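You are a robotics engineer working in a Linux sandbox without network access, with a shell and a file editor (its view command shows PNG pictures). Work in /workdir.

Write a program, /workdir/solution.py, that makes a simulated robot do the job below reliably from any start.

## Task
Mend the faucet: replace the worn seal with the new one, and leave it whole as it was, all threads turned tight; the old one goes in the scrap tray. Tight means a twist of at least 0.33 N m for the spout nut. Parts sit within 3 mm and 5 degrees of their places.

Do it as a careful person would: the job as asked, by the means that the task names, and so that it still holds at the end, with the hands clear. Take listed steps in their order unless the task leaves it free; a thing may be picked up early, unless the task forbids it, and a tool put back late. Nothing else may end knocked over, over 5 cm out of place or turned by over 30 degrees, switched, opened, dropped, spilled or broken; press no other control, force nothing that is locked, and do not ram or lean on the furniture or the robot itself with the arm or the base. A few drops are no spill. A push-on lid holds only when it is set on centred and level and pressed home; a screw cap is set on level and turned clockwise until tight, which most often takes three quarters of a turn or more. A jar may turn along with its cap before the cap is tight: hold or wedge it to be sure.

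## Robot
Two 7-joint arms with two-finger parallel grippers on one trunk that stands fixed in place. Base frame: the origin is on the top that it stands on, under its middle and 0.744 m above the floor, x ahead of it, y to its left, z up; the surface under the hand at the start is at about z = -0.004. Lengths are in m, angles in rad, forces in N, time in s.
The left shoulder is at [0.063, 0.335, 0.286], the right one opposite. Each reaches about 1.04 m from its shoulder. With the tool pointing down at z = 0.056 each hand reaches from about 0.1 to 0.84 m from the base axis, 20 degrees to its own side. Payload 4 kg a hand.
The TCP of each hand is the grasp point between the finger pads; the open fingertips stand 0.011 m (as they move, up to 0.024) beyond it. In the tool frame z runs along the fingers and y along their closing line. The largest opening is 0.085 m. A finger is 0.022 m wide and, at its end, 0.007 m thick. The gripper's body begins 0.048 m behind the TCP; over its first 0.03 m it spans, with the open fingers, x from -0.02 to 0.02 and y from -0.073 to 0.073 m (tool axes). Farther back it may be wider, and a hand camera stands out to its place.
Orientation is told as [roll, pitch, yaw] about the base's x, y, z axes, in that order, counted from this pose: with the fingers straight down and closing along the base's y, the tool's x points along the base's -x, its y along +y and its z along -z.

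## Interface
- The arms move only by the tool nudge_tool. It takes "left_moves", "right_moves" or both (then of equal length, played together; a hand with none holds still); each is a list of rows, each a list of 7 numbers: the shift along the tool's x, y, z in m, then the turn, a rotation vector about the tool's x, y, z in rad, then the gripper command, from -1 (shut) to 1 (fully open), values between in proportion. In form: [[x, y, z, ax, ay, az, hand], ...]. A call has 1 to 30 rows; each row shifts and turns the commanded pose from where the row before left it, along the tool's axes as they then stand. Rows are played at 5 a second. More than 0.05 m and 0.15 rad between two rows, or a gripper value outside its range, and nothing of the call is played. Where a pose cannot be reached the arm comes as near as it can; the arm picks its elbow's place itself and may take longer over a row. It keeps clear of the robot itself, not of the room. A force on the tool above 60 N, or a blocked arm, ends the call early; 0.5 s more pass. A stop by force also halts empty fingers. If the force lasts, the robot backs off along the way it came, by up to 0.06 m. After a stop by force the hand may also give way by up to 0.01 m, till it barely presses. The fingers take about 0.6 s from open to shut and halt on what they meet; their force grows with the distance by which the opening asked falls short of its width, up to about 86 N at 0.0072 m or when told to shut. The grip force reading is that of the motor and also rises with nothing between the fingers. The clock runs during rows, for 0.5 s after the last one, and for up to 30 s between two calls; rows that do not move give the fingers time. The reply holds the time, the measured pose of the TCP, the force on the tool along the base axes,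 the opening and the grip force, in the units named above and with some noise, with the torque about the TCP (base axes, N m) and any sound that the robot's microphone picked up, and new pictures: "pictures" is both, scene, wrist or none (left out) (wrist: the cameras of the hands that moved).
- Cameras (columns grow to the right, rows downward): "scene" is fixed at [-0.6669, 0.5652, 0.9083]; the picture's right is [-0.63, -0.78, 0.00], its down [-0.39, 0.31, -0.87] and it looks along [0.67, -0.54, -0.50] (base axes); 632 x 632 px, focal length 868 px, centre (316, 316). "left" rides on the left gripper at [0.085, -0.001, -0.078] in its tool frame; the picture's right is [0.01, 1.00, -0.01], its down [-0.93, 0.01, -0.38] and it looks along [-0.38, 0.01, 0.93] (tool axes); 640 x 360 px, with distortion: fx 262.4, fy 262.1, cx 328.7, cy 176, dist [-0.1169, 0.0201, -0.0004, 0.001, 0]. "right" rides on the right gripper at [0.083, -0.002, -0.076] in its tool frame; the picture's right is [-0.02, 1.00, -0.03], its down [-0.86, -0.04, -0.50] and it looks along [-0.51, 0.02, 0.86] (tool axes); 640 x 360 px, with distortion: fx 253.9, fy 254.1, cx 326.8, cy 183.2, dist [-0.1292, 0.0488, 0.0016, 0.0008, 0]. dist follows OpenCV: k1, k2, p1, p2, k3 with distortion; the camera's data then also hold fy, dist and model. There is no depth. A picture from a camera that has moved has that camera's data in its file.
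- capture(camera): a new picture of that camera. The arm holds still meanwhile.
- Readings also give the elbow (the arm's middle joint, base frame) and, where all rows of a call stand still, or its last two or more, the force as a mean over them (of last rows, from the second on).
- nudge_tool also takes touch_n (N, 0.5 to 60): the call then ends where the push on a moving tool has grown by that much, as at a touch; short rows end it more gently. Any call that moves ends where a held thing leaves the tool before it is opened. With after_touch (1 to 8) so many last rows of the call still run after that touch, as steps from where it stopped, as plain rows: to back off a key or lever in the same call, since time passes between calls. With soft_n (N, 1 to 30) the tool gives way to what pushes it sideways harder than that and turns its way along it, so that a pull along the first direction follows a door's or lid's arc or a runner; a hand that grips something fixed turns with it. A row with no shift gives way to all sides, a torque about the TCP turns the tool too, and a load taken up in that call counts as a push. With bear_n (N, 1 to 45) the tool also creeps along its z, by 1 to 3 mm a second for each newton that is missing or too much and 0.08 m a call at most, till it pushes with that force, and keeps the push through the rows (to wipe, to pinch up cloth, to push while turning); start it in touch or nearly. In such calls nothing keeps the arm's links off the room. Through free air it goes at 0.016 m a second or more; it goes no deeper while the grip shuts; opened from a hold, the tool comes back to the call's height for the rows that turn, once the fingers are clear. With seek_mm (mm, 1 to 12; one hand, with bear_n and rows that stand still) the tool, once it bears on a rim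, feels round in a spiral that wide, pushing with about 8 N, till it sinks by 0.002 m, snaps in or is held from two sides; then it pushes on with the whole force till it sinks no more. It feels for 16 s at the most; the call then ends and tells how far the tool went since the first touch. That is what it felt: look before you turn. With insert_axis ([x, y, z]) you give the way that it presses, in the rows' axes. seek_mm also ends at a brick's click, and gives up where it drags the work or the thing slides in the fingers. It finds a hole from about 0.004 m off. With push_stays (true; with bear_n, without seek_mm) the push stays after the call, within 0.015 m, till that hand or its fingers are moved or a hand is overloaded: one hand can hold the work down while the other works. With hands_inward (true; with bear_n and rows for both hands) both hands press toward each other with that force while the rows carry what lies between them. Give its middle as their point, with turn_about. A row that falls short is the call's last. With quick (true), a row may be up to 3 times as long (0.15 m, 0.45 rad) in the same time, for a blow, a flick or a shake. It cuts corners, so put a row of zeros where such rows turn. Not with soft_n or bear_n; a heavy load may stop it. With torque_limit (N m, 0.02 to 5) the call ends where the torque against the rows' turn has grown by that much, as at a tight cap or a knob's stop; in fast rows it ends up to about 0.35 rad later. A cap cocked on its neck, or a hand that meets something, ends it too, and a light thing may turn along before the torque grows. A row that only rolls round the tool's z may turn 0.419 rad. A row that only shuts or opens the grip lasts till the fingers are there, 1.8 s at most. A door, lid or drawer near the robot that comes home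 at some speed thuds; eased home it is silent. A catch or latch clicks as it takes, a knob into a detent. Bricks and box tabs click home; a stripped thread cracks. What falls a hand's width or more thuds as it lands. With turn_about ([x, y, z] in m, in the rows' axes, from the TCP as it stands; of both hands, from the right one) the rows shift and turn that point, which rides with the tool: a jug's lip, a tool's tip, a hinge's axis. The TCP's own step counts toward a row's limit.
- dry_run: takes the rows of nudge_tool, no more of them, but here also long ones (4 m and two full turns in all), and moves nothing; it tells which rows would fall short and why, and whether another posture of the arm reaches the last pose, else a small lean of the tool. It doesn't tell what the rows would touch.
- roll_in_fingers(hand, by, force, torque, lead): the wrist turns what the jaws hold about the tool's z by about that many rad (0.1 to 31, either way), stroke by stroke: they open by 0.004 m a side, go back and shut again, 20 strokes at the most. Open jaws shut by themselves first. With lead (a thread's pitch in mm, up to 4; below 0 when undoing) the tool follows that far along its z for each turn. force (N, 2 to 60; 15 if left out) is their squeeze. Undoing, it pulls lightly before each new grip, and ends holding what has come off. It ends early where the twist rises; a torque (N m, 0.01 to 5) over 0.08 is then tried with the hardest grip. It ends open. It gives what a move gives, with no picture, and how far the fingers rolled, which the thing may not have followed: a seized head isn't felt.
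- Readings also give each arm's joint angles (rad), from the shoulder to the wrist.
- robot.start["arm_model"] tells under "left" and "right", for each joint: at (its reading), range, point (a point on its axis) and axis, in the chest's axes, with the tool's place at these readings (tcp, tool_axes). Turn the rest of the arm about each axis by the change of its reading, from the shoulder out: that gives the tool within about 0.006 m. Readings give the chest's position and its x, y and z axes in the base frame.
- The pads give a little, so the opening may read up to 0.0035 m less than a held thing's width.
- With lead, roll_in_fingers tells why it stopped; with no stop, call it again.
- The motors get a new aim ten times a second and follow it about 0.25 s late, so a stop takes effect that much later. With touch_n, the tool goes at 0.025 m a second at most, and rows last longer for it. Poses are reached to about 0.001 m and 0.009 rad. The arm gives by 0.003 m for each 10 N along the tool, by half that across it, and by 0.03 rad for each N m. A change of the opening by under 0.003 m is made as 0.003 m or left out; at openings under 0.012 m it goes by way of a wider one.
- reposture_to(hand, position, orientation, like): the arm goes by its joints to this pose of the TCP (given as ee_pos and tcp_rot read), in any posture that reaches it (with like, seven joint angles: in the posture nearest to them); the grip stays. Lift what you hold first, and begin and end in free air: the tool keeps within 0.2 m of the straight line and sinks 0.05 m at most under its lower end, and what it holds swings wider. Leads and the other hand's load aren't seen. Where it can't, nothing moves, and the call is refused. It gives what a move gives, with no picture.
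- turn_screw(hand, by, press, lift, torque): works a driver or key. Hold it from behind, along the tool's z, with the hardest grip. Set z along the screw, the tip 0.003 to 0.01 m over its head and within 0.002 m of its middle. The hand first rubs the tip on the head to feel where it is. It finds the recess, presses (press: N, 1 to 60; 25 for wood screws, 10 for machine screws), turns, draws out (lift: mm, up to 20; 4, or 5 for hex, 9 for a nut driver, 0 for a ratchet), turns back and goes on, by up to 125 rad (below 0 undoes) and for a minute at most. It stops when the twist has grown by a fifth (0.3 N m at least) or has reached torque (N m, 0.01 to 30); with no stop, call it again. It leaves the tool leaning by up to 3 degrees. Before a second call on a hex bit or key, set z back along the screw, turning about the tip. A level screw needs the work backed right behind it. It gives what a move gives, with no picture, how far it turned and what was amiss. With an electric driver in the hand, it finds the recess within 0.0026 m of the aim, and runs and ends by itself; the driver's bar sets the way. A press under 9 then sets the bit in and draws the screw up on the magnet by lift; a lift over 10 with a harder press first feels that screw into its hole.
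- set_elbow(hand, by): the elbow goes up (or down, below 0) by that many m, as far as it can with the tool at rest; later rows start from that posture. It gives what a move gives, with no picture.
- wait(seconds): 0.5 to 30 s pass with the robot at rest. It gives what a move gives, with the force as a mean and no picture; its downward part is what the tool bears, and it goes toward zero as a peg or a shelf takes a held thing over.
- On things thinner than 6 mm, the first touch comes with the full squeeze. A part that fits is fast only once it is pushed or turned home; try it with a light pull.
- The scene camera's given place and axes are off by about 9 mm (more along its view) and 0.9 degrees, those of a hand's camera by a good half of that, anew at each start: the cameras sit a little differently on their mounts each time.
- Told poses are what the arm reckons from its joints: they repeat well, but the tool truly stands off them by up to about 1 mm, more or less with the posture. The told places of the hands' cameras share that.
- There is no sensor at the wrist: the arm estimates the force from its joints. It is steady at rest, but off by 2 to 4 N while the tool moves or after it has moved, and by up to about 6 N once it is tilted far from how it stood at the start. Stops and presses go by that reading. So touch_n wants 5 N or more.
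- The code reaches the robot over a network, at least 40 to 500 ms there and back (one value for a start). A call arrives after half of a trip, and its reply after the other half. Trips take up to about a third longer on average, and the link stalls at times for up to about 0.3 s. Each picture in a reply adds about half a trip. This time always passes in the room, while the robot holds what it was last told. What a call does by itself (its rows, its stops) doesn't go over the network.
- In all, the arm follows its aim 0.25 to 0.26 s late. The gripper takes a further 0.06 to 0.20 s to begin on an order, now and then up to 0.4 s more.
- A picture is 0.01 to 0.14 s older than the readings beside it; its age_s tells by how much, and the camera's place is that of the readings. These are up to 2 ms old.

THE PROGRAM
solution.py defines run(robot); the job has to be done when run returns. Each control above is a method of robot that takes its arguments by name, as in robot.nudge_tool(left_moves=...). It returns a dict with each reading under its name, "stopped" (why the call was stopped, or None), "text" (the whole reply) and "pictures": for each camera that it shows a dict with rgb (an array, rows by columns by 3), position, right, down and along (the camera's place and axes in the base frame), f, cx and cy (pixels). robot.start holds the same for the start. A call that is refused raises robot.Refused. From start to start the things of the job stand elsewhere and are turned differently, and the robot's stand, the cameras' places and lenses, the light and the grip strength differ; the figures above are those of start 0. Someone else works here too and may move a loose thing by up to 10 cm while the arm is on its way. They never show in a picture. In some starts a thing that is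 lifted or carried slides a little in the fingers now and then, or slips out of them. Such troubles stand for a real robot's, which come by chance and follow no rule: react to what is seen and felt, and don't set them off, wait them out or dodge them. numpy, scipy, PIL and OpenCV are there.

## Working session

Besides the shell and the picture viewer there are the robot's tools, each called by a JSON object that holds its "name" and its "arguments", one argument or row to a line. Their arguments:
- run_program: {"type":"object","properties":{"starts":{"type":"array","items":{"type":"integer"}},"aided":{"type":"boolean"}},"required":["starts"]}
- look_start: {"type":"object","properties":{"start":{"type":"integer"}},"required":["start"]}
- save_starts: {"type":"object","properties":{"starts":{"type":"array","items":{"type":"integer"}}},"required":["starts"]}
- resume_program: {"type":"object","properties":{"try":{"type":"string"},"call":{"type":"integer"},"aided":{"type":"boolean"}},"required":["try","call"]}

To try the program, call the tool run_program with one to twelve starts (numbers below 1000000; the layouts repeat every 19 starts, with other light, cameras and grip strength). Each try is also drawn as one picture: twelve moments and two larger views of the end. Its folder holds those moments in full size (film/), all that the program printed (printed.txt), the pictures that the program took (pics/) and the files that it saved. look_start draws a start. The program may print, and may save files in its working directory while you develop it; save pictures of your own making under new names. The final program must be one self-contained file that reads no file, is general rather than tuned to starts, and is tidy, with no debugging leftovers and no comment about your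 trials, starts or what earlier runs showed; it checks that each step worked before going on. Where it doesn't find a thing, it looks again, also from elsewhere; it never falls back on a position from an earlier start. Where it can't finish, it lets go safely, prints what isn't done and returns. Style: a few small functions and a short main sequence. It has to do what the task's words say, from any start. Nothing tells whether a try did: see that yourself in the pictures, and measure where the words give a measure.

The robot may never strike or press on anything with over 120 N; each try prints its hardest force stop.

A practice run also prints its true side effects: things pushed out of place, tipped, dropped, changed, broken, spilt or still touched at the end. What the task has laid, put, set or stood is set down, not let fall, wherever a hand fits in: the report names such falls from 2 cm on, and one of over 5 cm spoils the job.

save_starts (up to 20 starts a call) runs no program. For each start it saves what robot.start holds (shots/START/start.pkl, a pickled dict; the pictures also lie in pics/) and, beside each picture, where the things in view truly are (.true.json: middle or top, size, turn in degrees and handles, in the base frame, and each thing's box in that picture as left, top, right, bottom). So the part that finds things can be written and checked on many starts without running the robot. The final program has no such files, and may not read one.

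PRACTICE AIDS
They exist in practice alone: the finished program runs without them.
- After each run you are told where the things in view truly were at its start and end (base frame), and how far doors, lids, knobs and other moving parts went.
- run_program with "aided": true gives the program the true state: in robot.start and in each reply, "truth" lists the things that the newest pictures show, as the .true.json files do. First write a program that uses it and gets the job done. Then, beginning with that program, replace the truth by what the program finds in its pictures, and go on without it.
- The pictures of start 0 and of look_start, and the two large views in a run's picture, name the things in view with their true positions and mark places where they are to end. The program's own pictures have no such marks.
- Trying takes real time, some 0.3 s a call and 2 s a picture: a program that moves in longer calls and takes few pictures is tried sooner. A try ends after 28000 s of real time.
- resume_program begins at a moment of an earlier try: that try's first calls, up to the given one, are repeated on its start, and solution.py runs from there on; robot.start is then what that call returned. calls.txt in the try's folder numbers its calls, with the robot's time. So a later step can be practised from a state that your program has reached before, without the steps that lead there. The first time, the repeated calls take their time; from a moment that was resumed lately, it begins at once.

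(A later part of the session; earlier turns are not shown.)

```bash
cd /workdir && cat src/p2_view.py src/p3_find.py src/p4_room.py src/p5_parts.py; cat dev/build.sh dev/lg.sh dev/ed.py; ls dev
```

```text
# ---------------------------------------------------------------- pictures

class View:
    """A hand camera's picture and where it was taken from."""

    def __init__(self, hand, picture):
        self.hand, self.rgb = hand, picture['rgb'].astype(np.float32)
        self.focal = np.array([picture['f'], picture.get('fy', picture['f'])])
        self.middle = np.array([picture['cx'], picture['cy']])
        self.lens = picture.get('dist', np.zeros(5))
        self.told = np.array(picture['position']), np.column_stack([picture[k] for k in ('right', 'down', 'along')])

    def camera(self):
        place, axes = self.told
        return place + axes @ self.hand.mount[:3], axes @ Rotation.from_rotvec(self.hand.mount[3:]).as_matrix()

    def project(self, points):
        """Pixels of points; far outside the picture for points that the lens does not take in."""
        place, axes = self.camera()
        x, y, z = np.moveaxis((points - place) @ axes, -1, 0)
        x, y = x / np.maximum(z, 1e-4), y / np.maximum(z, 1e-4)
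        k1, k2, p1, p2, k3 = self.lens
        r2 = x * x + y * y
        gain = 1 + r2 * (k1 + r2 * (k2 + r2 * k3)) + 2 * (p1 * y + p2 * x)
        pixels = np.stack([x * gain + p2 * r2, y * gain + p1 * r2], -1) * self.focal + self.middle
        seen = (r2 < 6) & (1 + r2 * (3 * k1 + r2 * (5 * k2 + 7 * r2 * k3)) > 0.2)
        return np.where(seen[..., None], pixels, -9999)

    def sample(self, points, image=None):
        """The picture's values at a grid of points, NaN outside the picture."""
        pixels = self.project(points).astype(np.float32)
        return cv2.remap(self.rgb if image is None else image, pixels, None, cv2.INTER_LINEAR, borderValue=[np.nan] * 4)


def level_grid(centre, half, step):
    """A square of points round centre; the first index runs along x, the second along y."""
    ticks = np.arange(-round(half / step), round(half / step) + 1) * step
    return centre + np.stack([*np.meshgrid(ticks, ticks, indexing='ij'), np.zeros((len(ticks),) * 2)], -1)


def tint(rgb):
    """Log ratios of red and of blue to green, which shading hardly changes."""
    logs = np.log(rgb + 8)
    return logs[..., ::2] - logs[..., 1:2]


def disc(outer, inner=-1.0):
    """A round or ring-shaped mask, radii in cells."""
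    ticks = np.arange(-int(outer), int(outer) + 1)
    radius = np.hypot(ticks, ticks[:, None])
    return ((radius <= outer) & (radius > inner)).astype(np.uint8)


def blur(image, cells):
    return cv2.GaussianBlur(image, (0, 0), cells)


def peak(score):
    return np.unravel_index(np.nanargmax(score), score.shape)


def best_places(grid, votes):
    for _ in range(3):
        place = grid[peak(votes)]
        best_places.votes = votes.max()
        yield place
        votes[apart(grid, place) < 0.05] = 0


# ---------------------------------------------------------------- finding the faucet

def dot_likeness(view, grid, step):
    """How much each point of a level grid looks like the lever's red dot on its grey hub."""
    red, blue = np.moveaxis(np.nan_to_num(tint(view.sample(grid))), -1, 0)
    coloured = blur(np.maximum(red, np.abs(blue) - 0.1), 0.0015 / step)
    return blur(red, 0.0015 / step) - cv2.dilate(coloured, disc(0.009 / step, 0.007 / step))


def dot_candidates(views):
    """Places where most pictures agree on a red dot at the lever's height, best first."""
    grid = level_grid(at_height(BENCH, 0.192), 0.5, 0.0015)
    votes = sum(blur(cv2.dilate(dot_likeness(v, grid, 0.0015).clip(0.1, 0.4) - 0.1, disc(10)), 5) for v in views)
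    return best_places(grid, votes)


def red_dot(view, near, reach):
    """Where a picture shows the red dot, level with a point and within reach of it, or None."""
    grid = level_grid(near, reach + 0.01, 0.0005)
    likeness = dot_likeness(view, grid, 0.0005) * (apart(grid, near) < reach)
    if likeness.max() < 0.15:
        return None
    centre = grid[peak(likeness)]
    for _ in range(2):
        patch = level_grid(centre, 0.007, 0.00025)
        rgb = view.sample(patch)
        red = rgb[..., 0] - rgb[..., 1]
        red -= np.median(red[disc(28, 23) > 0])
        weight = (red / np.median(red[disc(28, 8) < disc(28)]) - 0.2).clip(0, 0.6) * disc(28)
        if not weight.sum() > 0:
            return None
        centre = np.tensordot(weight, patch) / weight.sum()
    return centre


def calibrate(views, dot, reach):
    """Fits the dot's place and the cameras' true seats on the hands; gives the dot and the views that agree."""
    seen = [(view, view.project(place)) for view in views if (place := red_dot(view, dot, reach)) is not None]
    hands = list(dict.fromkeys(view.hand for view in views))

    def misses(x):
        for hand, mount in zip(hands, x[3:].reshape(-1, 6)):
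            hand.mount = mount * ([0.004] * 3 + [0.007] * 3)
        return [(view.project(dot + 0.02 * x[:3]) - pixel) / 0.5 for view, pixel in seen]

    fit = optimize.least_squares(lambda x: np.concatenate([np.arcsinh(np.ravel(misses(x)) / 2) * 2, x]), np.zeros(3 + 6 * len(hands)))
    calibrate.m = misses(fit.x)
    return dot + 0.02 * fit.x[:3], [view for (view, _), miss in zip(seen, misses(fit.x)) if np.linalg.norm(miss) < 5]


def rod_likeness(view, roots, ends, radius):
    """How clearly the picture shows both sides of each of some straight rods."""
    line = roots[:, None] + (ends - roots)[:, None] * np.linspace(0, 1, 24)[:, None]
    across = np.cross((ends - roots)[:, None], line - view.camera()[0])
    across /= np.linalg.norm(across, axis=-1, keepdims=True)
    sides = []
    for side in across, -across:
        step = view.sample(line + (radius + 0.001) * side) - view.sample(line + (radius - 0.001) * side)
        sides.append(np.linalg.norm(step.reshape(len(line), 3, 8, 3).mean(2), axis=-1))
    return np.nan_to_num((sides[0] * sides[1]) ** 0.25).mean(1)


def rod_bearing(views, dot, rod, scale=0.97):
    """The direction in which the lever or the spout leaves the faucet's axis."""
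    (near, low), (far, high), radius = rod
    bearings = np.arange(0, 360, 0.25) * DEG
    out = np.array([heading(b) for b in bearings])
    roots, ends = (dot + scale * (r * out + z * UP) for r, z in ((near, low), (far, high)))
    score = ndimage.gaussian_filter1d(sum(rod_likeness(v, roots, ends, scale * radius) for v in views), 4, mode='wrap')
    rod_bearing.score = score
    return bearings[score.argmax()]


# ---------------------------------------------------------------- free space

def bench_colour(views):
    """The commonest warm colour in one camera's pictures of the bench."""
    rgb = np.concatenate([v.sample(level_grid(0.7 * BENCH, 0.3, 0.006), blur(v.rgb, 1.5)).reshape(-1, 3) for v in views])
    rgb = rgb[np.isfinite(rgb[:, 0])]
    tints = tint(rgb)
    counts, reds, blues = np.histogram2d(*tints[tints @ [1, -1] > 0.12].T, bins=120, range=[[-0.6, 0.6], [-0.9, 0.3]])
    i, j = peak(blur(counts, 2))
    rgb = rgb[np.linalg.norm(tints - [reds[i], blues[j]], axis=1) < 0.06]
    return np.median(rgb / (rgb[:, 1:2] + 1), axis=0) * (np.median(rgb[:, 1]) + 1)


def bare_bench(view):
    """1 where the picture shows a wide, smooth stretch of the bench's colour."""
    smooth = blur(view.rgb, 1.2)
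    light = np.log((smooth[..., 1] + 8) / (view.hand.bench[1] + 8))
    alike = (np.linalg.norm(tint(smooth) - tint(view.hand.bench), axis=-1) < 0.1) & (np.abs(light + 0.1) < 0.7)
    even = cv2.morphologyEx(light, cv2.MORPH_GRADIENT, disc(2)) < 0.2
    _, labels, stats, _ = cv2.connectedComponentsWithStats(cv2.erode((alike & even).astype(np.uint8), disc(1.5)))
    return ((labels > 0) & (stats[labels, cv2.CC_STAT_AREA] > 5000)).astype(np.float32)


class Room:
    """What is in the way: the bulk that no line of sight to the bench has cut through, and known things as round-topped posts."""

    def __init__(self, views):
        self.cells = np.stack(np.mgrid[-0.3:1.0:CELL, -0.9:0.9:CELL, 0:0.305:CELL], -1)
        self.bulk = np.ones(self.cells.shape[:3], bool)
        self.posts = {}
        floors = []
        for view in views:
            bare = view.sample(self.cells.reshape(len(self.cells), -1, 3), bare_bench(view)).reshape(self.bulk.shape)
            self.bulk &= ~(bare > 0.9)
            floors.append(bare[..., 0])
        for level in range(1, self.bulk.shape[2]):
            below = self.bulk[..., level - 1]
            self.bulk[..., level] &= below if level % 2 else ndimage.binary_dilation(below)
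        agreed = (np.array(floors) > 0.9).sum(0) >= np.maximum(3, 0.4 * np.isfinite(floors).sum(0))
        self.bare = ndimage.distance_transform_edt(agreed) * CELL
        self.mark(self.bulk, True)

    def mark(self, cells, solid):
        self.bulk[cells] = solid
        self.space = (ndimage.distance_transform_edt(~self.bulk) - ndimage.distance_transform_edt(self.bulk)) * CELL

    def clear_above(self, place, radius):
        self.mark((apart(self.cells, place) < radius) & (self.cells[..., 2] > place[2]), False)

    def reserve(self, place, radius):
        self.bare = np.minimum(self.bare, apart(self.cells[..., 0, :], place) - radius)

    def gaps(self, points, ignoring=()):
        """How much room there is round each point."""
        flat = points.reshape(-1, 3)
        room = ndimage.map_coordinates(self.space, ((flat - self.cells[0, 0, 0]) / CELL).T, order=1, mode='nearest')
        over = flat[:, 2] - self.cells[0, 0, -1, 2]
        room = np.where(over > 0, np.hypot(room.clip(0), over), room)
        for name, (tops, radii) in self.posts.items():
            if name not in ignoring:
                tops = np.array(tops)
                distance = np.hypot(cdist(flat[:, :2], tops[:, :2]), (flat[:, 2:] - tops[:, 2]).clip(0))
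                room = np.minimum(room, (distance - radii).min(1))
        return room.reshape(points.shape[:-1])


# ---------------------------------------------------------------- finding loose things

def mean_over(image, mask):
    return cv2.filter2D(image, -1, mask / mask.sum())


def ring_likeness(view, grid, step, rims, blues):
    """How clearly each point of a level grid is the middle of two rims, with the right colour between them."""
    rgb = view.sample(grid)
    along_x, along_y = np.gradient(blur(np.log(rgb + 20), 0.0005 / step), step, axis=(0, 1))
    edges = np.nan_to_num(((along_x + 1j * along_y) ** 2).sum(-1))
    edges /= np.abs(edges) ** 0.75 + 1
    spokes = level_grid(0, 0.03, step) @ [1, 1j, 0]
    bands = [np.exp(-((np.abs(spokes) - radius) / 0.001) ** 2) for radius in rims]
    inner, outer = (signal.fftconvolve(edges, band / band.sum() * np.exp(-2j * np.angle(spokes)), 'same').real.clip(0) for band in bands)
    blue = mean_over(np.nan_to_num(tint(rgb)[..., 1]), disc(rims[1] / step, rims[0] / step))
    return np.sqrt(inner * outer) * (blues[0] < blue) * (blue < blues[1]) / 25


def red_rectangles(view):
    """Middles and long directions of the tray-sized red patches in a picture."""
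    grid = level_grid(BENCH + 0.015 * UP, 0.66, 0.003)
    mask = cv2.morphologyEx((tint(view.sample(grid))[..., 0] > RED).astype(np.uint8), cv2.MORPH_CLOSE, disc(2))
    for contour in cv2.findContours(mask, cv2.RETR_EXTERNAL, cv2.CHAIN_APPROX_SIMPLE)[0]:
        (column, row), sides, angle = cv2.minAreaRect(contour)
        short, long = 0.003 * np.sort(sides)
        if 0.06 < short < 0.115 and 0.08 < long < 0.14 and cv2.contourArea(cv2.convexHull(contour)) > 0.84 * np.prod(sides):
            yield grid[round(row), round(column)], (90 * (sides[0] > sides[1]) - angle) * DEG


def find_tray(views):
    """The middle and long direction of the red rectangle that most pictures agree on, or None."""
    seen = np.array([[*place, angle] for view in views for place, angle in red_rectangles(view)])
    if not len(seen):
        return None
    seen = seen[max(cdist(seen[:, :2], seen[:, :2]) < 0.015, key=sum)]
    return np.median(seen[:, :3], axis=0), np.angle(np.exp(2j * seen[:, 3]).sum()) / 2


def blue_rings(views):
    """Places where most pictures agree on a blue ring on the bench, best first."""
    grid = level_grid(BENCH + 0.004 * UP, 0.66, 0.002)
    votes = 0
    for view in views:
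        blue = (tint(view.sample(grid)) @ [-1, 1] > 0.45).astype(np.float32)
        hole, band, round_it = (mean_over(blue, mask) for mask in (disc(5), disc(13, 9), disc(20, 17)))
        votes += cv2.dilate((band - hole - round_it).clip(0) ** 2, disc(3))
    return best_places(grid, blur(votes, 2))
#!/bin/bash
# usage: dev/build.sh [extra files]  -> solution.py with the logging wrapper
cd /workdir && cat src/p*.py dev/dbg.py "$@" > solution.py && python3 -m py_compile solution.py && wc -l solution.py
#!/bin/bash
# lg.sh RUNDIR from to  : compact log between call numbers
awk -v a=$2 -v b=$3 '/^[0-9]+ /{n=$1} n>=a&&n<=b' /workdir/runs/$1/log.txt | grep -v tile | sed -E 's/ er=\[[^]]*\]//; s/ t=[0-9.]+//; s/STOP stopped in (row [0-9]+) \([a-z]+ hand\): the held thing[^{]*/LEFT \1 /; s/STOP stopped in (row [0-9]+) \([a-z]+ hand\): the force on the tool changed by as much as was asked.*(\{.*\})?$/TOUCH/; s/^ +\*/   */; s/\.0 / /g; s/ +$//' | awk '/^   \*/{printf " %s",$0;next}{printf "\n%s",$0}' | sed 's/  */ /g' | cut -c1-${4:-260}; echo
def sub(path, a, b, new):
    s = open(path).read()
    i = s.index(a); j = s.index(b, i) if b else len(s)
    open(path, 'w').write(s[:i] + new + s[j:])
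def rep(path, old, new, n=1):
    s = open(path).read()
    assert old in s, old
    open(path, 'w').write(s.replace(old, new) if n == 0 else s.replace(old, new, n))
B, HD, VW, F, RM, FP, J = ('/workdir/src/' + n for n in ('p0_base.py', 'p1_hand.py', 'p2_view.py', 'p3_find.py', 'p4_room.py', 'p5_parts.py', 'p6_job.py'))
belief.py
build.sh
cheat.py
dbg.py
ds.py
e1.py
e10.py
e11.py
e12.py
e13.py
e14.py
e2.py
e3.py
e4.py
e5.py
e6.py
e7.py
e8.py
e9.py
ed.py
events.py
lg.sh
lib0.py
mont.py
pr.sh
s1.py
t1.py
t2.py
t3.py
t4.py
t5.py
t6.py
t7.py
t8.py
t9.py
tight.py
vw.py
```

```bash
cd /workdir; ls runs | tail -8; cat dev/spy.py 2>/dev/null | head -120
```

```text
026_start0
026_start120
026_start121
026_start130
027_start115
027_start118
027_start126
027_start129
```

```bash
cd /workdir && cat dev/dbg.py; dev/lg.sh 027_start118 0 6; dev/lg.sh 027_start118 255 285
```

```text
# ================= development wrapper =================
import pickle, inspect, traceback, time
np.set_printoptions(precision=3, suppress=True, linewidth=200)
def f1(v, k=1, n=1): return '[' + ' '.join(f'{x*k:.{n}f}' for x in v) + ']'
class Spy:
    def __init__(s, robot):
        s.robot, s.start, s.Refused = robot, robot.start, robot.Refused
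        s.out = open('log.txt', 'w'); s.n = 0; s.T = {}; s.pics = []; s.calls = []; s.last = robot.start; s.site = None
        s.truth(robot.start); s.T0 = dict(s.T)
        for h in 'right', 'left':
            if h in (robot.start.get('pictures') or {}): s.keep(h, robot.start, 'start')
    def log(s, *a): print(*a, file=s.out, flush=True)
    def pose(s, h): return np.array(s.last[h + '_ee_pos']), attitude(*np.array(s.last[h + '_tcp_rot'])[::-1])
    def keep(s, h, r, tag):
        s.pics.append(dict(tag=tag, n=s.n, hand=h, pic=r['pictures'][h], pose=s.pose(h), gap=s.last[h + '_finger_gap'], truth=list(s.T.values())))
    def truth(s, r):
        for t in r.get('truth') or []:
            if 'centre' not in t or 'tile' in t['name']: continue
            o = s.T.get(t['name']); s.T[t['name']] = t
            c = np.array(t['centre'])
            if o is None or np.abs(c - o['centre']).max() > 0.0003 or t.get('tilt') != o.get('tilt') or t.get('yaw') != o.get('yaw'):
                h = min(('left', 'right'), key=lambda h: np.linalg.norm(s.pose(h)[0] - c)); p, R = s.pose(h)
                s.log('        *', t['name'], f1(c, 1e3, 0), 'yaw', t.get('yaw'), 'tilt', t.get('tilt'), *(('in', h[0], f1(R.T @ (c - p), 1e3)) if np.linalg.norm(c - p) < 0.07 else ()))
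    def __getattr__(s, name):
        def call(**kw):
            fr = inspect.currentframe().f_back; names = []; part = ''
            while fr and fr.f_code.co_name not in ('run', 'mend'):
                names.append(fr.f_code.co_name)
                if hasattr(fr.f_locals.get('part'), 'name'): part = part or fr.f_locals['part'].name.replace('worn seal', 'worn').split()[-1]
                fr = fr.f_back
            tag = '/'.join(n for n in names[::-1] if n not in ('play', 'fly', '<lambda>', 'move', 'take', 'experiment')) + (':' + part if part else '')
            s.n += 1
            try: r = getattr(s.robot, name)(**kw)
            except Exception as e:
                s.log(s.n, tag, 'EXC', repr(e)); raise
            if name == 'capture':
                s.log(s.n, tag, 'pic', len(s.pics)); s.truth(r); s.keep(kw['camera'], r, tag) if kw['camera'] != 'scene' else 0; return r
            if name == 'dry_run': return r
            s.last = r
            h = kw.get('hand') or ('left' if 'left_moves' in kw else 'right')
            H = [x for x in s.site.hands if x.name == h][0]; p, R = s.pose(h)
            opts = {k: v for k, v in kw.items() if not k.endswith('_moves') and name == 'nudge_tool'}
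            ex = {k: v for k, v in r.items() if not k.startswith(('left_', 'right_', 'chest', 'stopped', 'left joints', 'right joints')) and k not in ('t', 'text', 'pictures', 'truth', 'arm_model')}
            s.calls.append(dict(n=s.n, tag=tag, name=name, hand=h, kw=kw, reply={k: v for k, v in r.items() if k != 'pictures'}, belief=(H.p, H.R)))
            s.log(s.n, f"t={r['t']} {tag} {h[0]} p={f1(p,1e3)} a={f1(angles(R),1/DEG,0)} e={f1(p-H.p,1e3)} er={f1(Rotation.from_matrix(R@H.R.T).as_rotvec(),1e3,0)} F={f1(r[h+'_force'],1,0)} Tz={r[h+'_ft_torque'][2]:.2f} g={r[h+'_finger_gap']*1e3:.1f}/{H.opening*1e3:.1f} ff={r[h+'_finger_force']:.1f}",
                  'q=' + f1(r[h + '_joint angles']) if 'travel' in tag else '', ('STOP ' + r['stopped'][:150]) if r['stopped'] else '', ex or '')
            s.truth(r)
            return r
        return call
    def verdict(s):
        T, T0 = s.T, s.T0
        if not T0: return
        out = []
        for n in 'faucet lever', 'trim dome', 'spout nut', 'slip ring', 'spout', 'new seal':
            o = T0.get('worn seal' if n == 'new seal' else n)
            if o is None or n not in T: continue
            d = np.array(T[n]['centre']) - o['centre']
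            out.append(f"{n.split()[-1]} {np.linalg.norm(d)*1e3:.0f}" + (f"/{(T[n]['yaw']-o['yaw']+90)%180-90:.0f}d" if n in ('faucet lever', 'spout') else ''))
        print(f"t={s.last['t']}", *out)
_init = Site.__init__
def _spied(self, robot):
    SPY.site = self; _init(self, robot)
Site.__init__ = _spied
_roomiest = Site.roomiest
def _logged(self, hand, poses, *a, **k):
    p, R = _roomiest(self, hand, poses, *a, **k)
    SPY.log('   roomiest', f1(p, 1e3, 0), f1(angles(R), 1 / DEG, 0), 'margin %.3f ease %.2f' % (self.margin(hand, p, R, *a), hand.ease(p, R)))
    return p, R
Site.roomiest = _logged
_recover = recover
def recover(site, hand, part, *a):
    import sys
    print(f'[{SPY.n}] astray {part.name}:', str(sys.exc_info()[1])[:60]); SPY.log('   ASTRAY', part.name, sys.exc_info()[1])
    _recover(site, hand, part, *a)
_note = note_sighting
def note_sighting(site, views, part, spot):
    _note(site, views, part, spot); p, yaw = site.places[part.name]; t = SPY.T.get(part.name)
    c = p + (0.039 * site.scale * heading(yaw) if part is LEVER else 0)
    SPY.log('   sighted', part.name, len(views), f1(p, 1e3), f'{yaw/DEG:.1f}', *(('err', f1((c - t['centre'])[:2], 1e3)) if t else ()))
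_run = run
def run(robot):
    global SPY
    SPY = Spy(robot)
    try: (globals().get('experiment') or _run)(SPY)
    except Exception: print(traceback.format_exc()[-900:])
    SPY.verdict()
    site = SPY.site
    state = dict(foot=site.foot, scale=site.scale, yaws={k.name: v for k, v in site.yaws.items()}, mounts={h.name: h.mount for h in site.hands}, bench={h.name: getattr(h, 'bench', None) for h in site.hands}, work=site.hand.name)
    SPY.log('state', state)
    pickle.dump(SPY.pics, open('views.pkl', 'wb')); pickle.dump(dict(calls=SPY.calls, state=state, T0=SPY.T0), open('calls.pkl', 'wb'))
 * new seal [5 -85 -3] yaw 62 tilt 0 * spout [294 -101 97] yaw 66 tilt 0 * slip ring [266 -163 117] yaw -99 tilt 0 * spout nut [266 -163 128] yaw -99 tilt 0 * trim dome [266 -163 144] yaw -99 tilt 0 * faucet lever [297 -168 174] yaw -99 tilt 0 * worn seal [266
1 survey/jaws r p=[401.2 -482.3 370.7] a=[0 -0 -0] e=[-0.1 -0.1 -0.1] F=[0 0 0] Tz=-0.01 g=0.0/0 ff=37.9
2 survey/jaws r p=[401.2 -482.3 370.7] a=[0 -0 -0] e=[-0.1 -0.1 -0.1] F=[-0 0 0] Tz=0.00 g=20.0/20 ff=0
3 survey/unwind r p=[360 -479.9 450.0] a=[90 10 -0] e=[-41.3 2.3 79.2] F=[-1 -2 -2] Tz=-0.21 g=20.0/20 ff=0
4 survey/look pic 2
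5 survey/jaws l p=[454.4 -70.4 410.7] a=[0 0 0] e=[-0.1 0 -0.1] F=[0 -0 -0] Tz=0.00 g=0.0/0 ff=37.7
6 survey/jaws l p=[454.4 -70.4 410.7] a=[0 0 0] e=[-0.1 0 -0.1] F=[0 -0 -0] Tz=0.03 g=20.0/20 ff=0


255 put_on/lower_onto/over_faucet/travel:ring r p=[264.3 -163.4 233.8] a=[70 -0 -0] e=[-1.6 -0.4 -0.2] F=[0 -1 -0] Tz=-0.12 g=47.5/39.8 ff=41.8 q=[0.4 -0 -0.3 2.1 0 1 -2.6] * slip ring [264 -163 214] yaw -97 tilt 0 in r [-0.2 0.5 19.8]
256 put_on/lower_onto/line:ring r p=[265.2 -163.1 201.6] a=[70 0 -0] e=[-0.7 -0.1 0.2] F=[-2 0 -2] Tz=-0.05 g=47.5/39.8 ff=41.1 * slip ring [265 -163 182] yaw -97 tilt 0 in r [-0 0.3 19.6]
257 put_on/lower_onto/sink:ring r p=[265.8 -163.7 137.0] a=[70 0 -0] e=[0.1 -0.7 5.6] F=[0 -1 0] Tz=-0.12 g=47.5/39.8 ff=41.6 TOUCH * new seal [266 -163 57] yaw -142 tilt 1 * spout [293 -100 97] yaw 67 tilt 1 * slip ring [265 -164 118] yaw -97 tilt 0 in r [0.6
258 put_on/let_go/jaws:ring r p=[266.1 -163.1 137.0] a=[70 0 -0] e=[0.4 -0.1 0.0] F=[-1 -0 -3] Tz=-0.15 g=60.7/60.7 ff=0 * new seal [265 -163 57] yaw -142 tilt 0 * spout [293 -100 96] yaw 67 tilt 2 * slip ring [266 -164 118] yaw -98 tilt 2 in r [0.8 -0.2 19.0]
259 put_on/let_go/line:ring r p=[266 -162.7 181.9] a=[70 0 -0] e=[0.3 0.3 -0.1] F=[0 -2 -2] Tz=-0.24 g=60.7/60.7 ff=0.1
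260 rise_clear/line:ring r p=[265.1 -163.3 240.0] a=[70 0 -0] e=[-0.7 -0.4 0.0] F=[0 -2 -4] Tz=-0.36 g=60.7/60.7 ff=0.1
261 pick_up/jaws:nut r p=[265.3 -163 240.2] a=[70 0 -0] e=[-0.3 0 0.2] F=[0 -2 -3] Tz=-0.37 g=85.1/85 ff=0.1
 roomiest [190 170 17] [40 0 0] margin 0.036 ease 0.23
262 pick_up/hover/descend/travel:nut r p=[259.2 42.3 369.3] a=[-84 -0 0] e=[-0.2 0.3 -0.7] F=[0 -1 -2] Tz=-0.09 g=85.1/85 ff=0.1 q=[0.6 0.3 -0.7 1.3 0.2 1.5 0.4]
263 pick_up/hover/descend/travel:nut r p=[190 170 76.0] a=[40 0 0] e=[0 0 -0.7] F=[-0 -2 -1] Tz=-0.20 g=85.1/85 ff=0 q=[0.8 1 -0.9 1.5 0.8 1.1 1.9]
264 pick_up/sight/look:nut pic 25
 sighted spout nut 1 [189.5 169.5 -8.0] 0 err [-0.5 -0.5]
265 pick_up/travel:nut r p=[189.2 169.4 56.5] a=[40 -0 0] e=[-0.3 -0.1 -0.2] F=[-2 -1 0] Tz=-0.17 g=85.1/85 ff=0 q=[0.8 1 -0.9 1.6 0.9 1 1.9] * spout nut [151 225 -2] yaw -88 tilt 0
266 pick_up/straddle/jaws:nut r p=[189.2 169.3 56.5] a=[40 -0 0] e=[-0.2 -0.1 -0.1] F=[-2 -1 0] Tz=-0.17 g=65.1/64.6 ff=0
267 pick_up/straddle/line:nut r p=[189.2 170 46.6] a=[40 -0 0] e=[-0.3 0.5 -0.1] F=[-1 -1 -1] Tz=-0.12 g=65.1/64.6 ff=0
268 pick_up/straddle/sink:nut r p=[189.4 169.6 16.8] a=[40 -0 0] e=[-0 -0.1 0.1] F=[-0 -0 -1] Tz=0.01 g=65.1/64.6 ff=0
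269 pick_up/grip/jaws:nut r p=[189.3 169.4 16.5] a=[40 -0 0] e=[-0.1 -0.3 -0.2] F=[-0 0 -1] Tz=0.02 g=35.2/35.2 ff=0.1
 ASTRAY spout nut the spout nut is not in the fingers
270 recover/recover/let_go/jaws:nut r p=[189.2 169.4 16.5] a=[40 -0 0] e=[-0.2 -0.3 -0.2] F=[-0 0 -1] Tz=0.02 g=63.1/62.6 ff=0.1
271 recover/recover/let_go/line:nut r p=[189.6 170.4 27.3] a=[40 -0 -0] e=[0.2 0.7 0.6] F=[-0 -1 -2] Tz=-0.16 g=63.1/62.6 ff=0.1
272 recover/recover/search/look_round/travel:nut r p=[195.8 160.3 369.9] a=[-126 0 0] e=[0.1 -0.3 -0.1] F=[-2 -2 -3] Tz=-0.11 g=63.1/62.6 ff=0 q=[1.1 0.5 -0.4 1 0.2 1.7 -0.5]
273 recover/recover/search/look_round/travel:nut r p=[199.9 153.9 369.7] a=[119 0 -0] e=[-0.1 -0.1 -0.3] F=[-0 -1 -2] Tz=-0.10 g=63.1/62.6 ff=0 q=[1.3 0.5 -0 1 0 1.6 -2.4]
274 recover/recover/search/look_round/look:nut pic 26
275 recover/recover/search/look_round/travel:nut r p=[200.2 153.8 369.9] a=[-151 0 0] e=[0.2 -0.2 -0.1] F=[-0 -2 -1] Tz=-0.19 g=63.1/62.6 ff=0.1 q=[1.1 0.5 -0.3 1 0.2 1.6 -0.9]
276 recover/recover/search/look_round/look:nut pic 27
277 recover/recover/search/look_round/travel:nut r p=[199.8 153.4 370.3] a=[-61 -0 0] e=[-0.2 -0.6 0.3] F=[-1 -1 -1] Tz=-0.08 g=63.1/62.6 ff=0 q=[0.9 0.5 -0.7 1 0.3 1.7 0.6]
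278 recover/recover/search/look_round/look:nut pic 28
279 recover/recover/search/look_round/travel:nut r p=[200.1 154 369.7] a=[29 0 0] e=[0.1 0 -0.3] F=[-0 -1 -1] Tz=-0.21 g=63.1/62.6 ff=0 q=[0.8 0.6 -1 1 0.5 1.7 2.0]
280 recover/recover/search/look_round/look:nut pic 29
 sighted spout nut 4 [152 225.5 -8.0] 0 err [1 0.5]
281 pick_up/jaws:nut r p=[200.1 154 369.8] a=[29 0 0] e=[0.1 0 -0.1] F=[-0 -1 -1] Tz=-0.21 g=85.1/85 ff=0.1
 ASTRAY spout nut the spout nut is out of reach
282 recover/recover/let_go/jaws:nut r p=[200.1 154 369.8] a=[29 0 0] e=[0.1 0 -0.1] F=[-0 -1 -1] Tz=-0.21 g=63.1/62.6 ff=0
283 recover/recover/let_go/line:nut r p=[200.2 154.1 379.9] a=[29 0 0] e=[0.2 0.1 0.0] F=[-2 -1 -4] Tz=-0.25 g=63.1/62.6 ff=0
284 recover/recover/search/look_round/travel:nut r p=[200 162.1 371.7] a=[160 0 0] e=[-0 0.3 0.2] F=[-1 -0 -2] Tz=0.00 g=63.1/62.6 ff=0 q=[1.2 0.5 -0.1 1 0.1 1.6 -1.7]
285 recover/recover/search/look_round/travel:nut r p=[199.6 163.2 369.5] a=[119 0 0] e=[-0.4 -0.1 -0.5] F=[-1 -2 -2] Tz=-0.20 g=63.1/62.6 ff=0.1 q=[1.3 0.5 0 1 -0 1.6 -2.4]
```

```bash
cd /workdir && dev/lg.sh 027_start129 140 160; echo; dev/lg.sh 027_start115 58 76;  echo; dev/lg.sh 027_start126 55 76
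```

```text
140 unscrew/new_grip:nut r p=[306.7 -146.2 168.4] a=[79 0 -0] e=[0.2 0.5 -0.1] F=[0 1 -0] Tz=0.02 g=59.7/59.4 ff=0.1
141 unscrew/new_grip/grip/jaws:nut r p=[306.5 -146.6 168.4] a=[79 0 0] e=[-0 -0.1 -0.1] F=[-1 0 -0] Tz=0.01 g=48.3/41.1 ff=46.8
142 unscrew/turn_nut:nut r p=[306.7 -146.7 168.8] a=[-5 -0 0] e=[0.2 -0.2 -0.8] F=[-2 1 -3] Tz=0.23 g=48.3/41.1 ff=46.7 * spout nut [307 -147 152] yaw -44 tilt 0 in r [-0.3 -0.3 16.8]
143 unscrew/comes_along:nut r p=[306.7 -146.8 168.8] a=[-5 -0 -0] e=[0.2 -0.3 -5.8] F=[0 4 -17] Tz=0.20 g=48.3/41.1 ff=46.2
144 unscrew/comes_along:nut r p=[306.7 -146.7 168.8] a=[-5 -0 -0] e=[0.2 -0.2 -0.8] F=[-1 1 -3] Tz=0.20 g=48.3/41.1 ff=45.9
145 unscrew/new_grip/jaws:nut r p=[306.7 -146.6 169.9] a=[-5 -0 -0] e=[0.2 -0.1 0.3] F=[-1 1 0] Tz=0.14 g=59.1/59.4 ff=0.1
146 unscrew/new_grip:nut r p=[306.7 -146.6 169.4] a=[78 0 -0] e=[0.2 0 -0.3] F=[-3 -1 2] Tz=0.01 g=59.1/59.4 ff=0
147 unscrew/new_grip/grip/jaws:nut r p=[306.5 -146.5 169.6] a=[79 0 -0] e=[-0.1 0.1 0.0] F=[-2 -0 3] Tz=-0.03 g=48.9/41.1 ff=47.3
148 unscrew/turn_nut:nut r p=[306.7 -146.9 170.6] a=[-6 1 -0] e=[0.1 -0.3 -0.1] F=[-3 2 -0] Tz=0.04 g=48.9/41.1 ff=48.3 * spout nut [306 -147 154] yaw -128 tilt 1 in r [0.5 -0.2 16.6]
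149 unscrew/comes_along:nut r p=[306.6 -146.6 176.1] a=[-5 0 0] e=[0.1 0 0.4] F=[-1 -1 -1] Tz=-0.17 g=48.9/41.1 ff=47.1 * spout nut [307 -146 159] yaw -128 tilt 0 in r [-0.4 0.5 17.1]
150 unscrew/lift_off/line:nut r p=[306.3 -146.9 200.6] a=[-5 0 0] e=[-0.2 -0.3 0.9] F=[1 2 -1] Tz=-0.27 g=48.9/41.1 ff=47 * spout nut [306 -147 184] yaw -128 tilt 0 in r [0.3 -0.2 16.6]
151 unscrew/lift_off/line:nut r p=[306.5 -146.6 227.1] a=[-5 0 0] e=[-0 0 0.0] F=[-2 1 0] Tz=-0.08 g=40.0/41.1 ff=0.1 LEFT row 4 * spout nut [307 -147 153] yaw -129 tilt 0
152 unscrew/lift_off/line:nut r p=[306.4 -146.6 226.9] a=[-5 0 0] e=[-0.1 -0 -0.1] F=[-2 2 0] Tz=-0.08 g=40.0/41.1 ff=0
153 unscrew/lift_off/grip/jaws:nut r p=[306.4 -146.6 226.9] a=[-5 0 0] e=[-0.1 -0 -0.1] F=[-2 2 0] Tz=-0.09 g=40.0/41.1 ff=0
 ASTRAY spout nut the spout nut is not in the fingers
154 recover/recover/let_go/jaws:nut r p=[306.4 -146.6 226.9] a=[-5 0 0] e=[-0.1 -0 -0.1] F=[-2 1 0] Tz=-0.09 g=66.7/66.4 ff=0.2
155 recover/recover/let_go/line:nut r p=[306.5 -146.8 237.0] a=[-5 0 0] e=[0 -0.1 0.0] F=[1 0 1] Tz=-0.13 g=66.7/66.4 ff=0
156 recover/recover/rise_clear/line:nut r p=[306.2 -146.7 240.7] a=[-5 0 0] e=[-0.3 0 0.7] F=[-1 -0 0] Tz=-0.03 g=66.7/66.4 ff=0.2
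157 unscrew/over_faucet/travel:nut r p=[306.3 -147.2 369.6] a=[152 0 -0] e=[-0.2 -0.1 -0.4] F=[-2 1 2] Tz=0.00 g=66.7/66.4 ff=0.1 q=[-0.5 0 -1.1 1.7 0 1.5 -1.1]
158 unscrew/over_faucet/travel:nut r p=[306.1 -146 257.4] a=[79 0 -0] e=[-0.4 0.6 0.1] F=[0 1 -0] Tz=0.11 g=66.7/66.4 ff=0.2 q=[-0.3 0.2 -1.1 1.9 0.2 1.1 -2.6]
159 unscrew/straddle/jaws:nut r p=[306.1 -146.2 257.4] a=[79 0 -0] e=[-0.3 0.2 0.1] F=[0 1 -0] Tz=0.11 g=60.8/60.4 ff=0.1
160 unscrew/straddle/line:nut r p=[306.8 -146.7 198.9] a=[79 0 -0] e=[0.3 -0 -0.7] F=[-0 -0 2] Tz=0.03 g=60.8/60.4 ff=0.1



58 lay_aside/descend/travel:lever r p=[111 151.7 61.8] a=[10 27 0] e=[-0.9 -0.3 0.2] F=[1 0 -1] Tz=0.13 g=29.9/20.1 ff=84.4 q=[0.7 1.2 -1.1 1.5 0.6 1.1 1.6] * faucet lever [136 156 41] yaw -80 tilt 27 in r [-32.1 -0.1 7.0]
59 lay_aside/sink:lever r p=[111.4 152.3 27.1] a=[10 27 0] e=[-0.2 0.3 7.4] F=[0 -2 -0] Tz=0.02 g=29.9/20.1 ff=84.7 TOUCH * faucet lever [136 156 6] yaw -80 tilt 27 in r [-31.7 -0.6 7.6]
60 lay_aside/let_go/jaws:lever r p=[111.3 152.3 26.9] a=[10 27 0] e=[-0.3 0.3 -0.2] F=[0 -1 -1] Tz=0.05 g=42.8/42.2 ff=0.1 * faucet lever [136 157 6] yaw -80 tilt 26 in r [-31.9 0.4 7.3]
61 lay_aside/let_go/line:lever r p=[111.7 152.3 87.3] a=[10 27 0] e=[-0 0.3 0.2] F=[0 -0 -1] Tz=-0.01 g=42.8/42.2 ff=0.2
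62 lay_out/pick_up/jaws:seal r p=[111.9 152 87.0] a=[10 27 0] e=[0.2 -0.1 -0.2] F=[0 -0 -1] Tz=-0.02 g=85.2/85 ff=0
 roomiest [437 56 19] [0 -19 0] margin -0.007 ease 0.31
63 lay_out/pick_up/hover/descend/travel:seal r p=[346.7 56.8 333.9] a=[0 -2 -0] e=[0.2 0.8 0.2] F=[1 0 0] Tz=0.00 g=85.2/85 ff=0.2 q=[0.4 0.6 -1.1 1.2 0.6 1.6 1.7]
64 lay_out/pick_up/hover/descend/travel:seal r p=[436.5 55.9 78.9] a=[0 -19 -0] e=[-0.4 -0.1 -0.4] F=[-1 -1 -1] Tz=0.02 g=85.2/85 ff=0.1 q=[0.5 0.9 -0.8 1.7 1.2 0.9 1.3]
65 lay_out/pick_up/sight/look:seal pic 20
 sighted new seal 1 [440.5 56.5 -4.2] 0 err [-0.5 0.5]
66 lay_out/pick_up/travel:seal r p=[437.5 56.4 58.8] a=[0 -19 -0] e=[0.2 -0.1 -0.5] F=[-0 -2 -1] Tz=0.08 g=85.2/85 ff=0.1 q=[0.5 0.9 -0.7 1.7 1.2 0.9 1.3]
67 lay_out/pick_up/straddle/jaws:seal r p=[437.6 56.3 58.9] a=[0 -19 -0] e=[0.2 -0.1 -0.3] F=[-0 -2 -1] Tz=0.08 g=71.2/71.4 ff=0
68 lay_out/pick_up/straddle/line:seal r p=[437 56.6 49.9] a=[0 -19 0] e=[-0.4 0.1 0.6] F=[-0 -1 1] Tz=-0.05 g=71.2/71.4 ff=0.1
69 lay_out/pick_up/straddle/sink:seal r p=[436.4 59.1 47.3] a=[0 -18 1] e=[-0.9 2.5 27.9] F=[1 1 -2] Tz=-0.15 g=71.2/71.4 ff=0.1 TOUCH * trim dome [315 110 151] yaw -131 tilt 0
70 lay_out/pick_up/straddle/sink:seal r p=[435.6 59.8 46.2] a=[0 -18 2] e=[-1.7 3.3 26.9] F=[0 -0 -0] Tz=-0.10 g=71.2/71.4 ff=0 TOUCH
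71 lay_out/pick_up/straddle/sink:seal r p=[435.6 60.7 45.3] a=[0 -17 2] e=[-1.7 4.2 25.9] F=[-0 -0 1] Tz=0.11 g=71.2/71.4 ff=0.1 TOUCH * trim dome [315 110 151] yaw -130 tilt 0
72 lay_out/pick_up/grip/jaws:seal r p=[436.2 59.6 46.3] a=[0 -18 1] e=[-1.1 3.1 1.0] F=[1 1 2] Tz=0.06 g=41.1/41.4 ff=0.1
 ASTRAY new seal the new seal is not in the fingers
73 lay_out/recover/recover/let_go/jaws:seal r p=[436.1 59.7 46.2] a=[0 -18 1] e=[-1.2 3.2 0.9] F=[1 1 1] Tz=0.06 g=69.2/69.4 ff=0
74 lay_out/recover/recover/let_go/line:seal r p=[435.8 59 54.3] a=[0 -18 1] e=[-1.5 2.5 -1.0] F=[1 0 -1] Tz=0.06 g=69.2/69.4 ff=0.1
75 lay_out/recover/recover/search/look_round/travel:seal r p=[386.3 36.4 370.5] a=[-163 -1 -1] e=[5.4 -3.6 0.5] F=[1 0 -0] Tz=-0.09 g=69.2/69.4 ff=0 q=[0.6 0.5 -0.4 1.1 0.2 1.6 -0.7]
76 lay_out/recover/recover/search/look_round/travel:seal r p=[416.3 23 369.8] a=[91 -1 1] e=[5.5 -3.3 -0.2] F=[1 -1 -1] Tz=0.05 g=69.2/69.4 ff=0.1 q=[0.7 0.5 -0.1 1.1 0 1.6 -2.3]



55 pull_off/lift_off/line:lever r p=[276.9 227.1 234.9] a=[13 -1 1] e=[-2.5 5.9 25.0] F=[-0 0 10] Tz=0.05 g=29.6/14.6 ff=71.1 {'heard': 'pop'} * faucet lever [307 235 228] yaw -76 tilt 3 in r [-31 0.5 7.4]
56 pull_off/lift_off/line:lever r p=[280.1 219.4 209.9] a=[14 0 0] e=[0.6 -1.9 0.0] F=[1 -1 1] Tz=0.23 g=29.6/14.6 ff=70.6 * faucet lever [310 227 203] yaw -76 tilt 1 in r [-30.8 0.4 6.9]
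57 pull_off/lift_off/grip/jaws:lever r p=[279.9 219.5 210.0] a=[14 0 0] e=[0.2 -1.2 0.1] F=[1 -1 1] Tz=0.23 g=29.6/14.6 ff=70.6
 roomiest [110 144 23] [-30 27 -0] margin 0.044 ease 0.46
58 lay_aside/descend/travel:lever r p=[111.2 142.4 57.9] a=[-30 27 0] e=[0.8 -1.6 -0.1] F=[-0 2 -1] Tz=0.07 g=29.6/14.6 ff=70.6 q=[0.7 0.9 -0.8 1.9 0.2 0.5 1.2] * faucet lever [134 133 37] yaw -116 tilt 29 in r [-31.3 3.3 7.5]
59 lay_aside/sink:lever r p=[110.7 142.9 24.5] a=[-30 27 0] e=[0.1 -0.7 8.5] F=[-1 -0 0] Tz=0.00 g=29.6/14.6 ff=70.9 TOUCH * faucet lever [133 133 3] yaw -116 tilt 28 in r [-31.4 2.6 8.2]
60 lay_aside/let_go/jaws:lever r p=[110.8 143 24.5] a=[-30 27 0] e=[0.2 -0.6 0.0] F=[-1 -0 1] Tz=0.00 g=41.1/41.6 ff=0 * faucet lever [134 133 2] yaw -116 tilt 26 in r [-32.5 2.9 8.8]
61 lay_aside/let_go/line:lever r p=[110.8 142.4 85.4] a=[-30 27 0] e=[0.1 -1.1 0.9] F=[-1 0 0] Tz=-0.10 g=41.1/41.6 ff=0.1
 roomiest [240 -201 16] [-150 -39 0] margin 0.075 ease 0.48
 roomiest [279 221 160] [20 0 0] margin 0.061 ease 0.42
62 pull_off/over_faucet/travel:dome r p=[279.8 220.6 235.1] a=[20 -0 0] e=[0.4 -0.7 -0.2] F=[1 -0 0] Tz=0.11 g=41.1/41.6 ff=0.1 q=[0.9 0.9 -0.8 1 0.6 1.5 2.0]
63 pull_off/straddle/jaws:dome r p=[279.7 220.6 235.1] a=[20 -0 0] e=[0.2 -0.5 -0.1] F=[1 -0 0] Tz=0.10 g=64.5/64.2 ff=0
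64 pull_off/straddle/line:dome r p=[279.3 220.9 189.9] a=[20 -0 0] e=[-0.1 -0.3 0.1] F=[-0 -1 1] Tz=0.00 g=64.5/64.2 ff=0
65 pull_off/straddle/sink:dome r p=[279.1 221 160.0] a=[20 -0 0] e=[-0.3 -0.1 0.3] F=[0 -0 1] Tz=0.01 g=64.5/64.2 ff=0
66 pull_off/grip/jaws:dome r p=[279.5 220.2 160.3] a=[20 -0 -0] e=[0.1 -0.9 0.6] F=[2 -4 2] Tz=-0.03 g=46.0/31.2 ff=70.8
67 pull_off/lift_off/line:dome r p=[279.6 220.3 160.3] a=[20 0 -0] e=[0.2 -0.8 -23.4] F=[4 5 -26] Tz=0.00 g=46.0/31.2 ff=70.6
68 pull_off/lift_off/line:dome r p=[280.2 220.6 160.1] a=[20 2 -0] e=[0.9 -0.6 -47.2] F=[0 -3 2] Tz=-0.04 g=46.0/31.2 ff=70.9 STOP stopped in row 5 (right hand): the arm was blocked; the commanded pose is now the measured one {'stops so far': 1} * trim dome [2
69 give_up/jaws r p=[280.2 220.6 160.1] a=[20 2 -0] e=[0 0 0.0] F=[1 -0 0] Tz=0.00 g=58.5/58 ff=0.1 {'stops so far': 1}
70 give_up/rise_clear/line r p=[280.2 220 240.7] a=[20 2 -0] e=[0 -0.6 0.7] F=[0 -1 -1] Tz=0.04 g=58.5/58 ff=0 {'stops so far': 1}
71 give_up/travel r p=[451.1 -284.5 427.1] a=[173 0 0] e=[0 0.4 -0.1] F=[1 -0 -1] Tz=0.08 g=58.5/58 ff=0.1 q=[-0 0.2 -0.2 1.2 0 1.7 -0.3] {'stops so far': 1}
72 give_up/travel r p=[359.9 -479.7 451.0] a=[90 10 0] e=[-0.1 0.3 1.0] F=[-0 0 1] Tz=0.09 g=58.5/58 ff=0 q=[-0.2 0 0.1 1.4 0.2 1.7 -1.2] {'stops so far': 1}
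73 give_up/jaws l p=[360 479.9 450.4] a=[-90 10 0] e=[-0 -0.1 0.3] F=[1 2 -3] Tz=-0.15 g=32.0/32 ff=0.1 {'stops so far': 1}
74 give_up/travel l p=[360 480.8 450.4] a=[-90 10 0] e=[-0 0.8 0.4] F=[1 0 -2] Tz=-0.20 g=32.0/32 ff=0.1 q=[-0 0 0.3 1.4 0.2 1.7 -1.2] {'stops so far': 1}
state {'foot': array([ 0.279, 0.221, -0.008]), 'scale': np.float64(0.9323313936611975), 'yaws': {'faucet lever': np.float64(0.23561944901923448), 'spout': np.float64(1.5533430342749532), 'trim dome': np.float64(0.34906585039886584)}, 'mounts': {'right': array(
```

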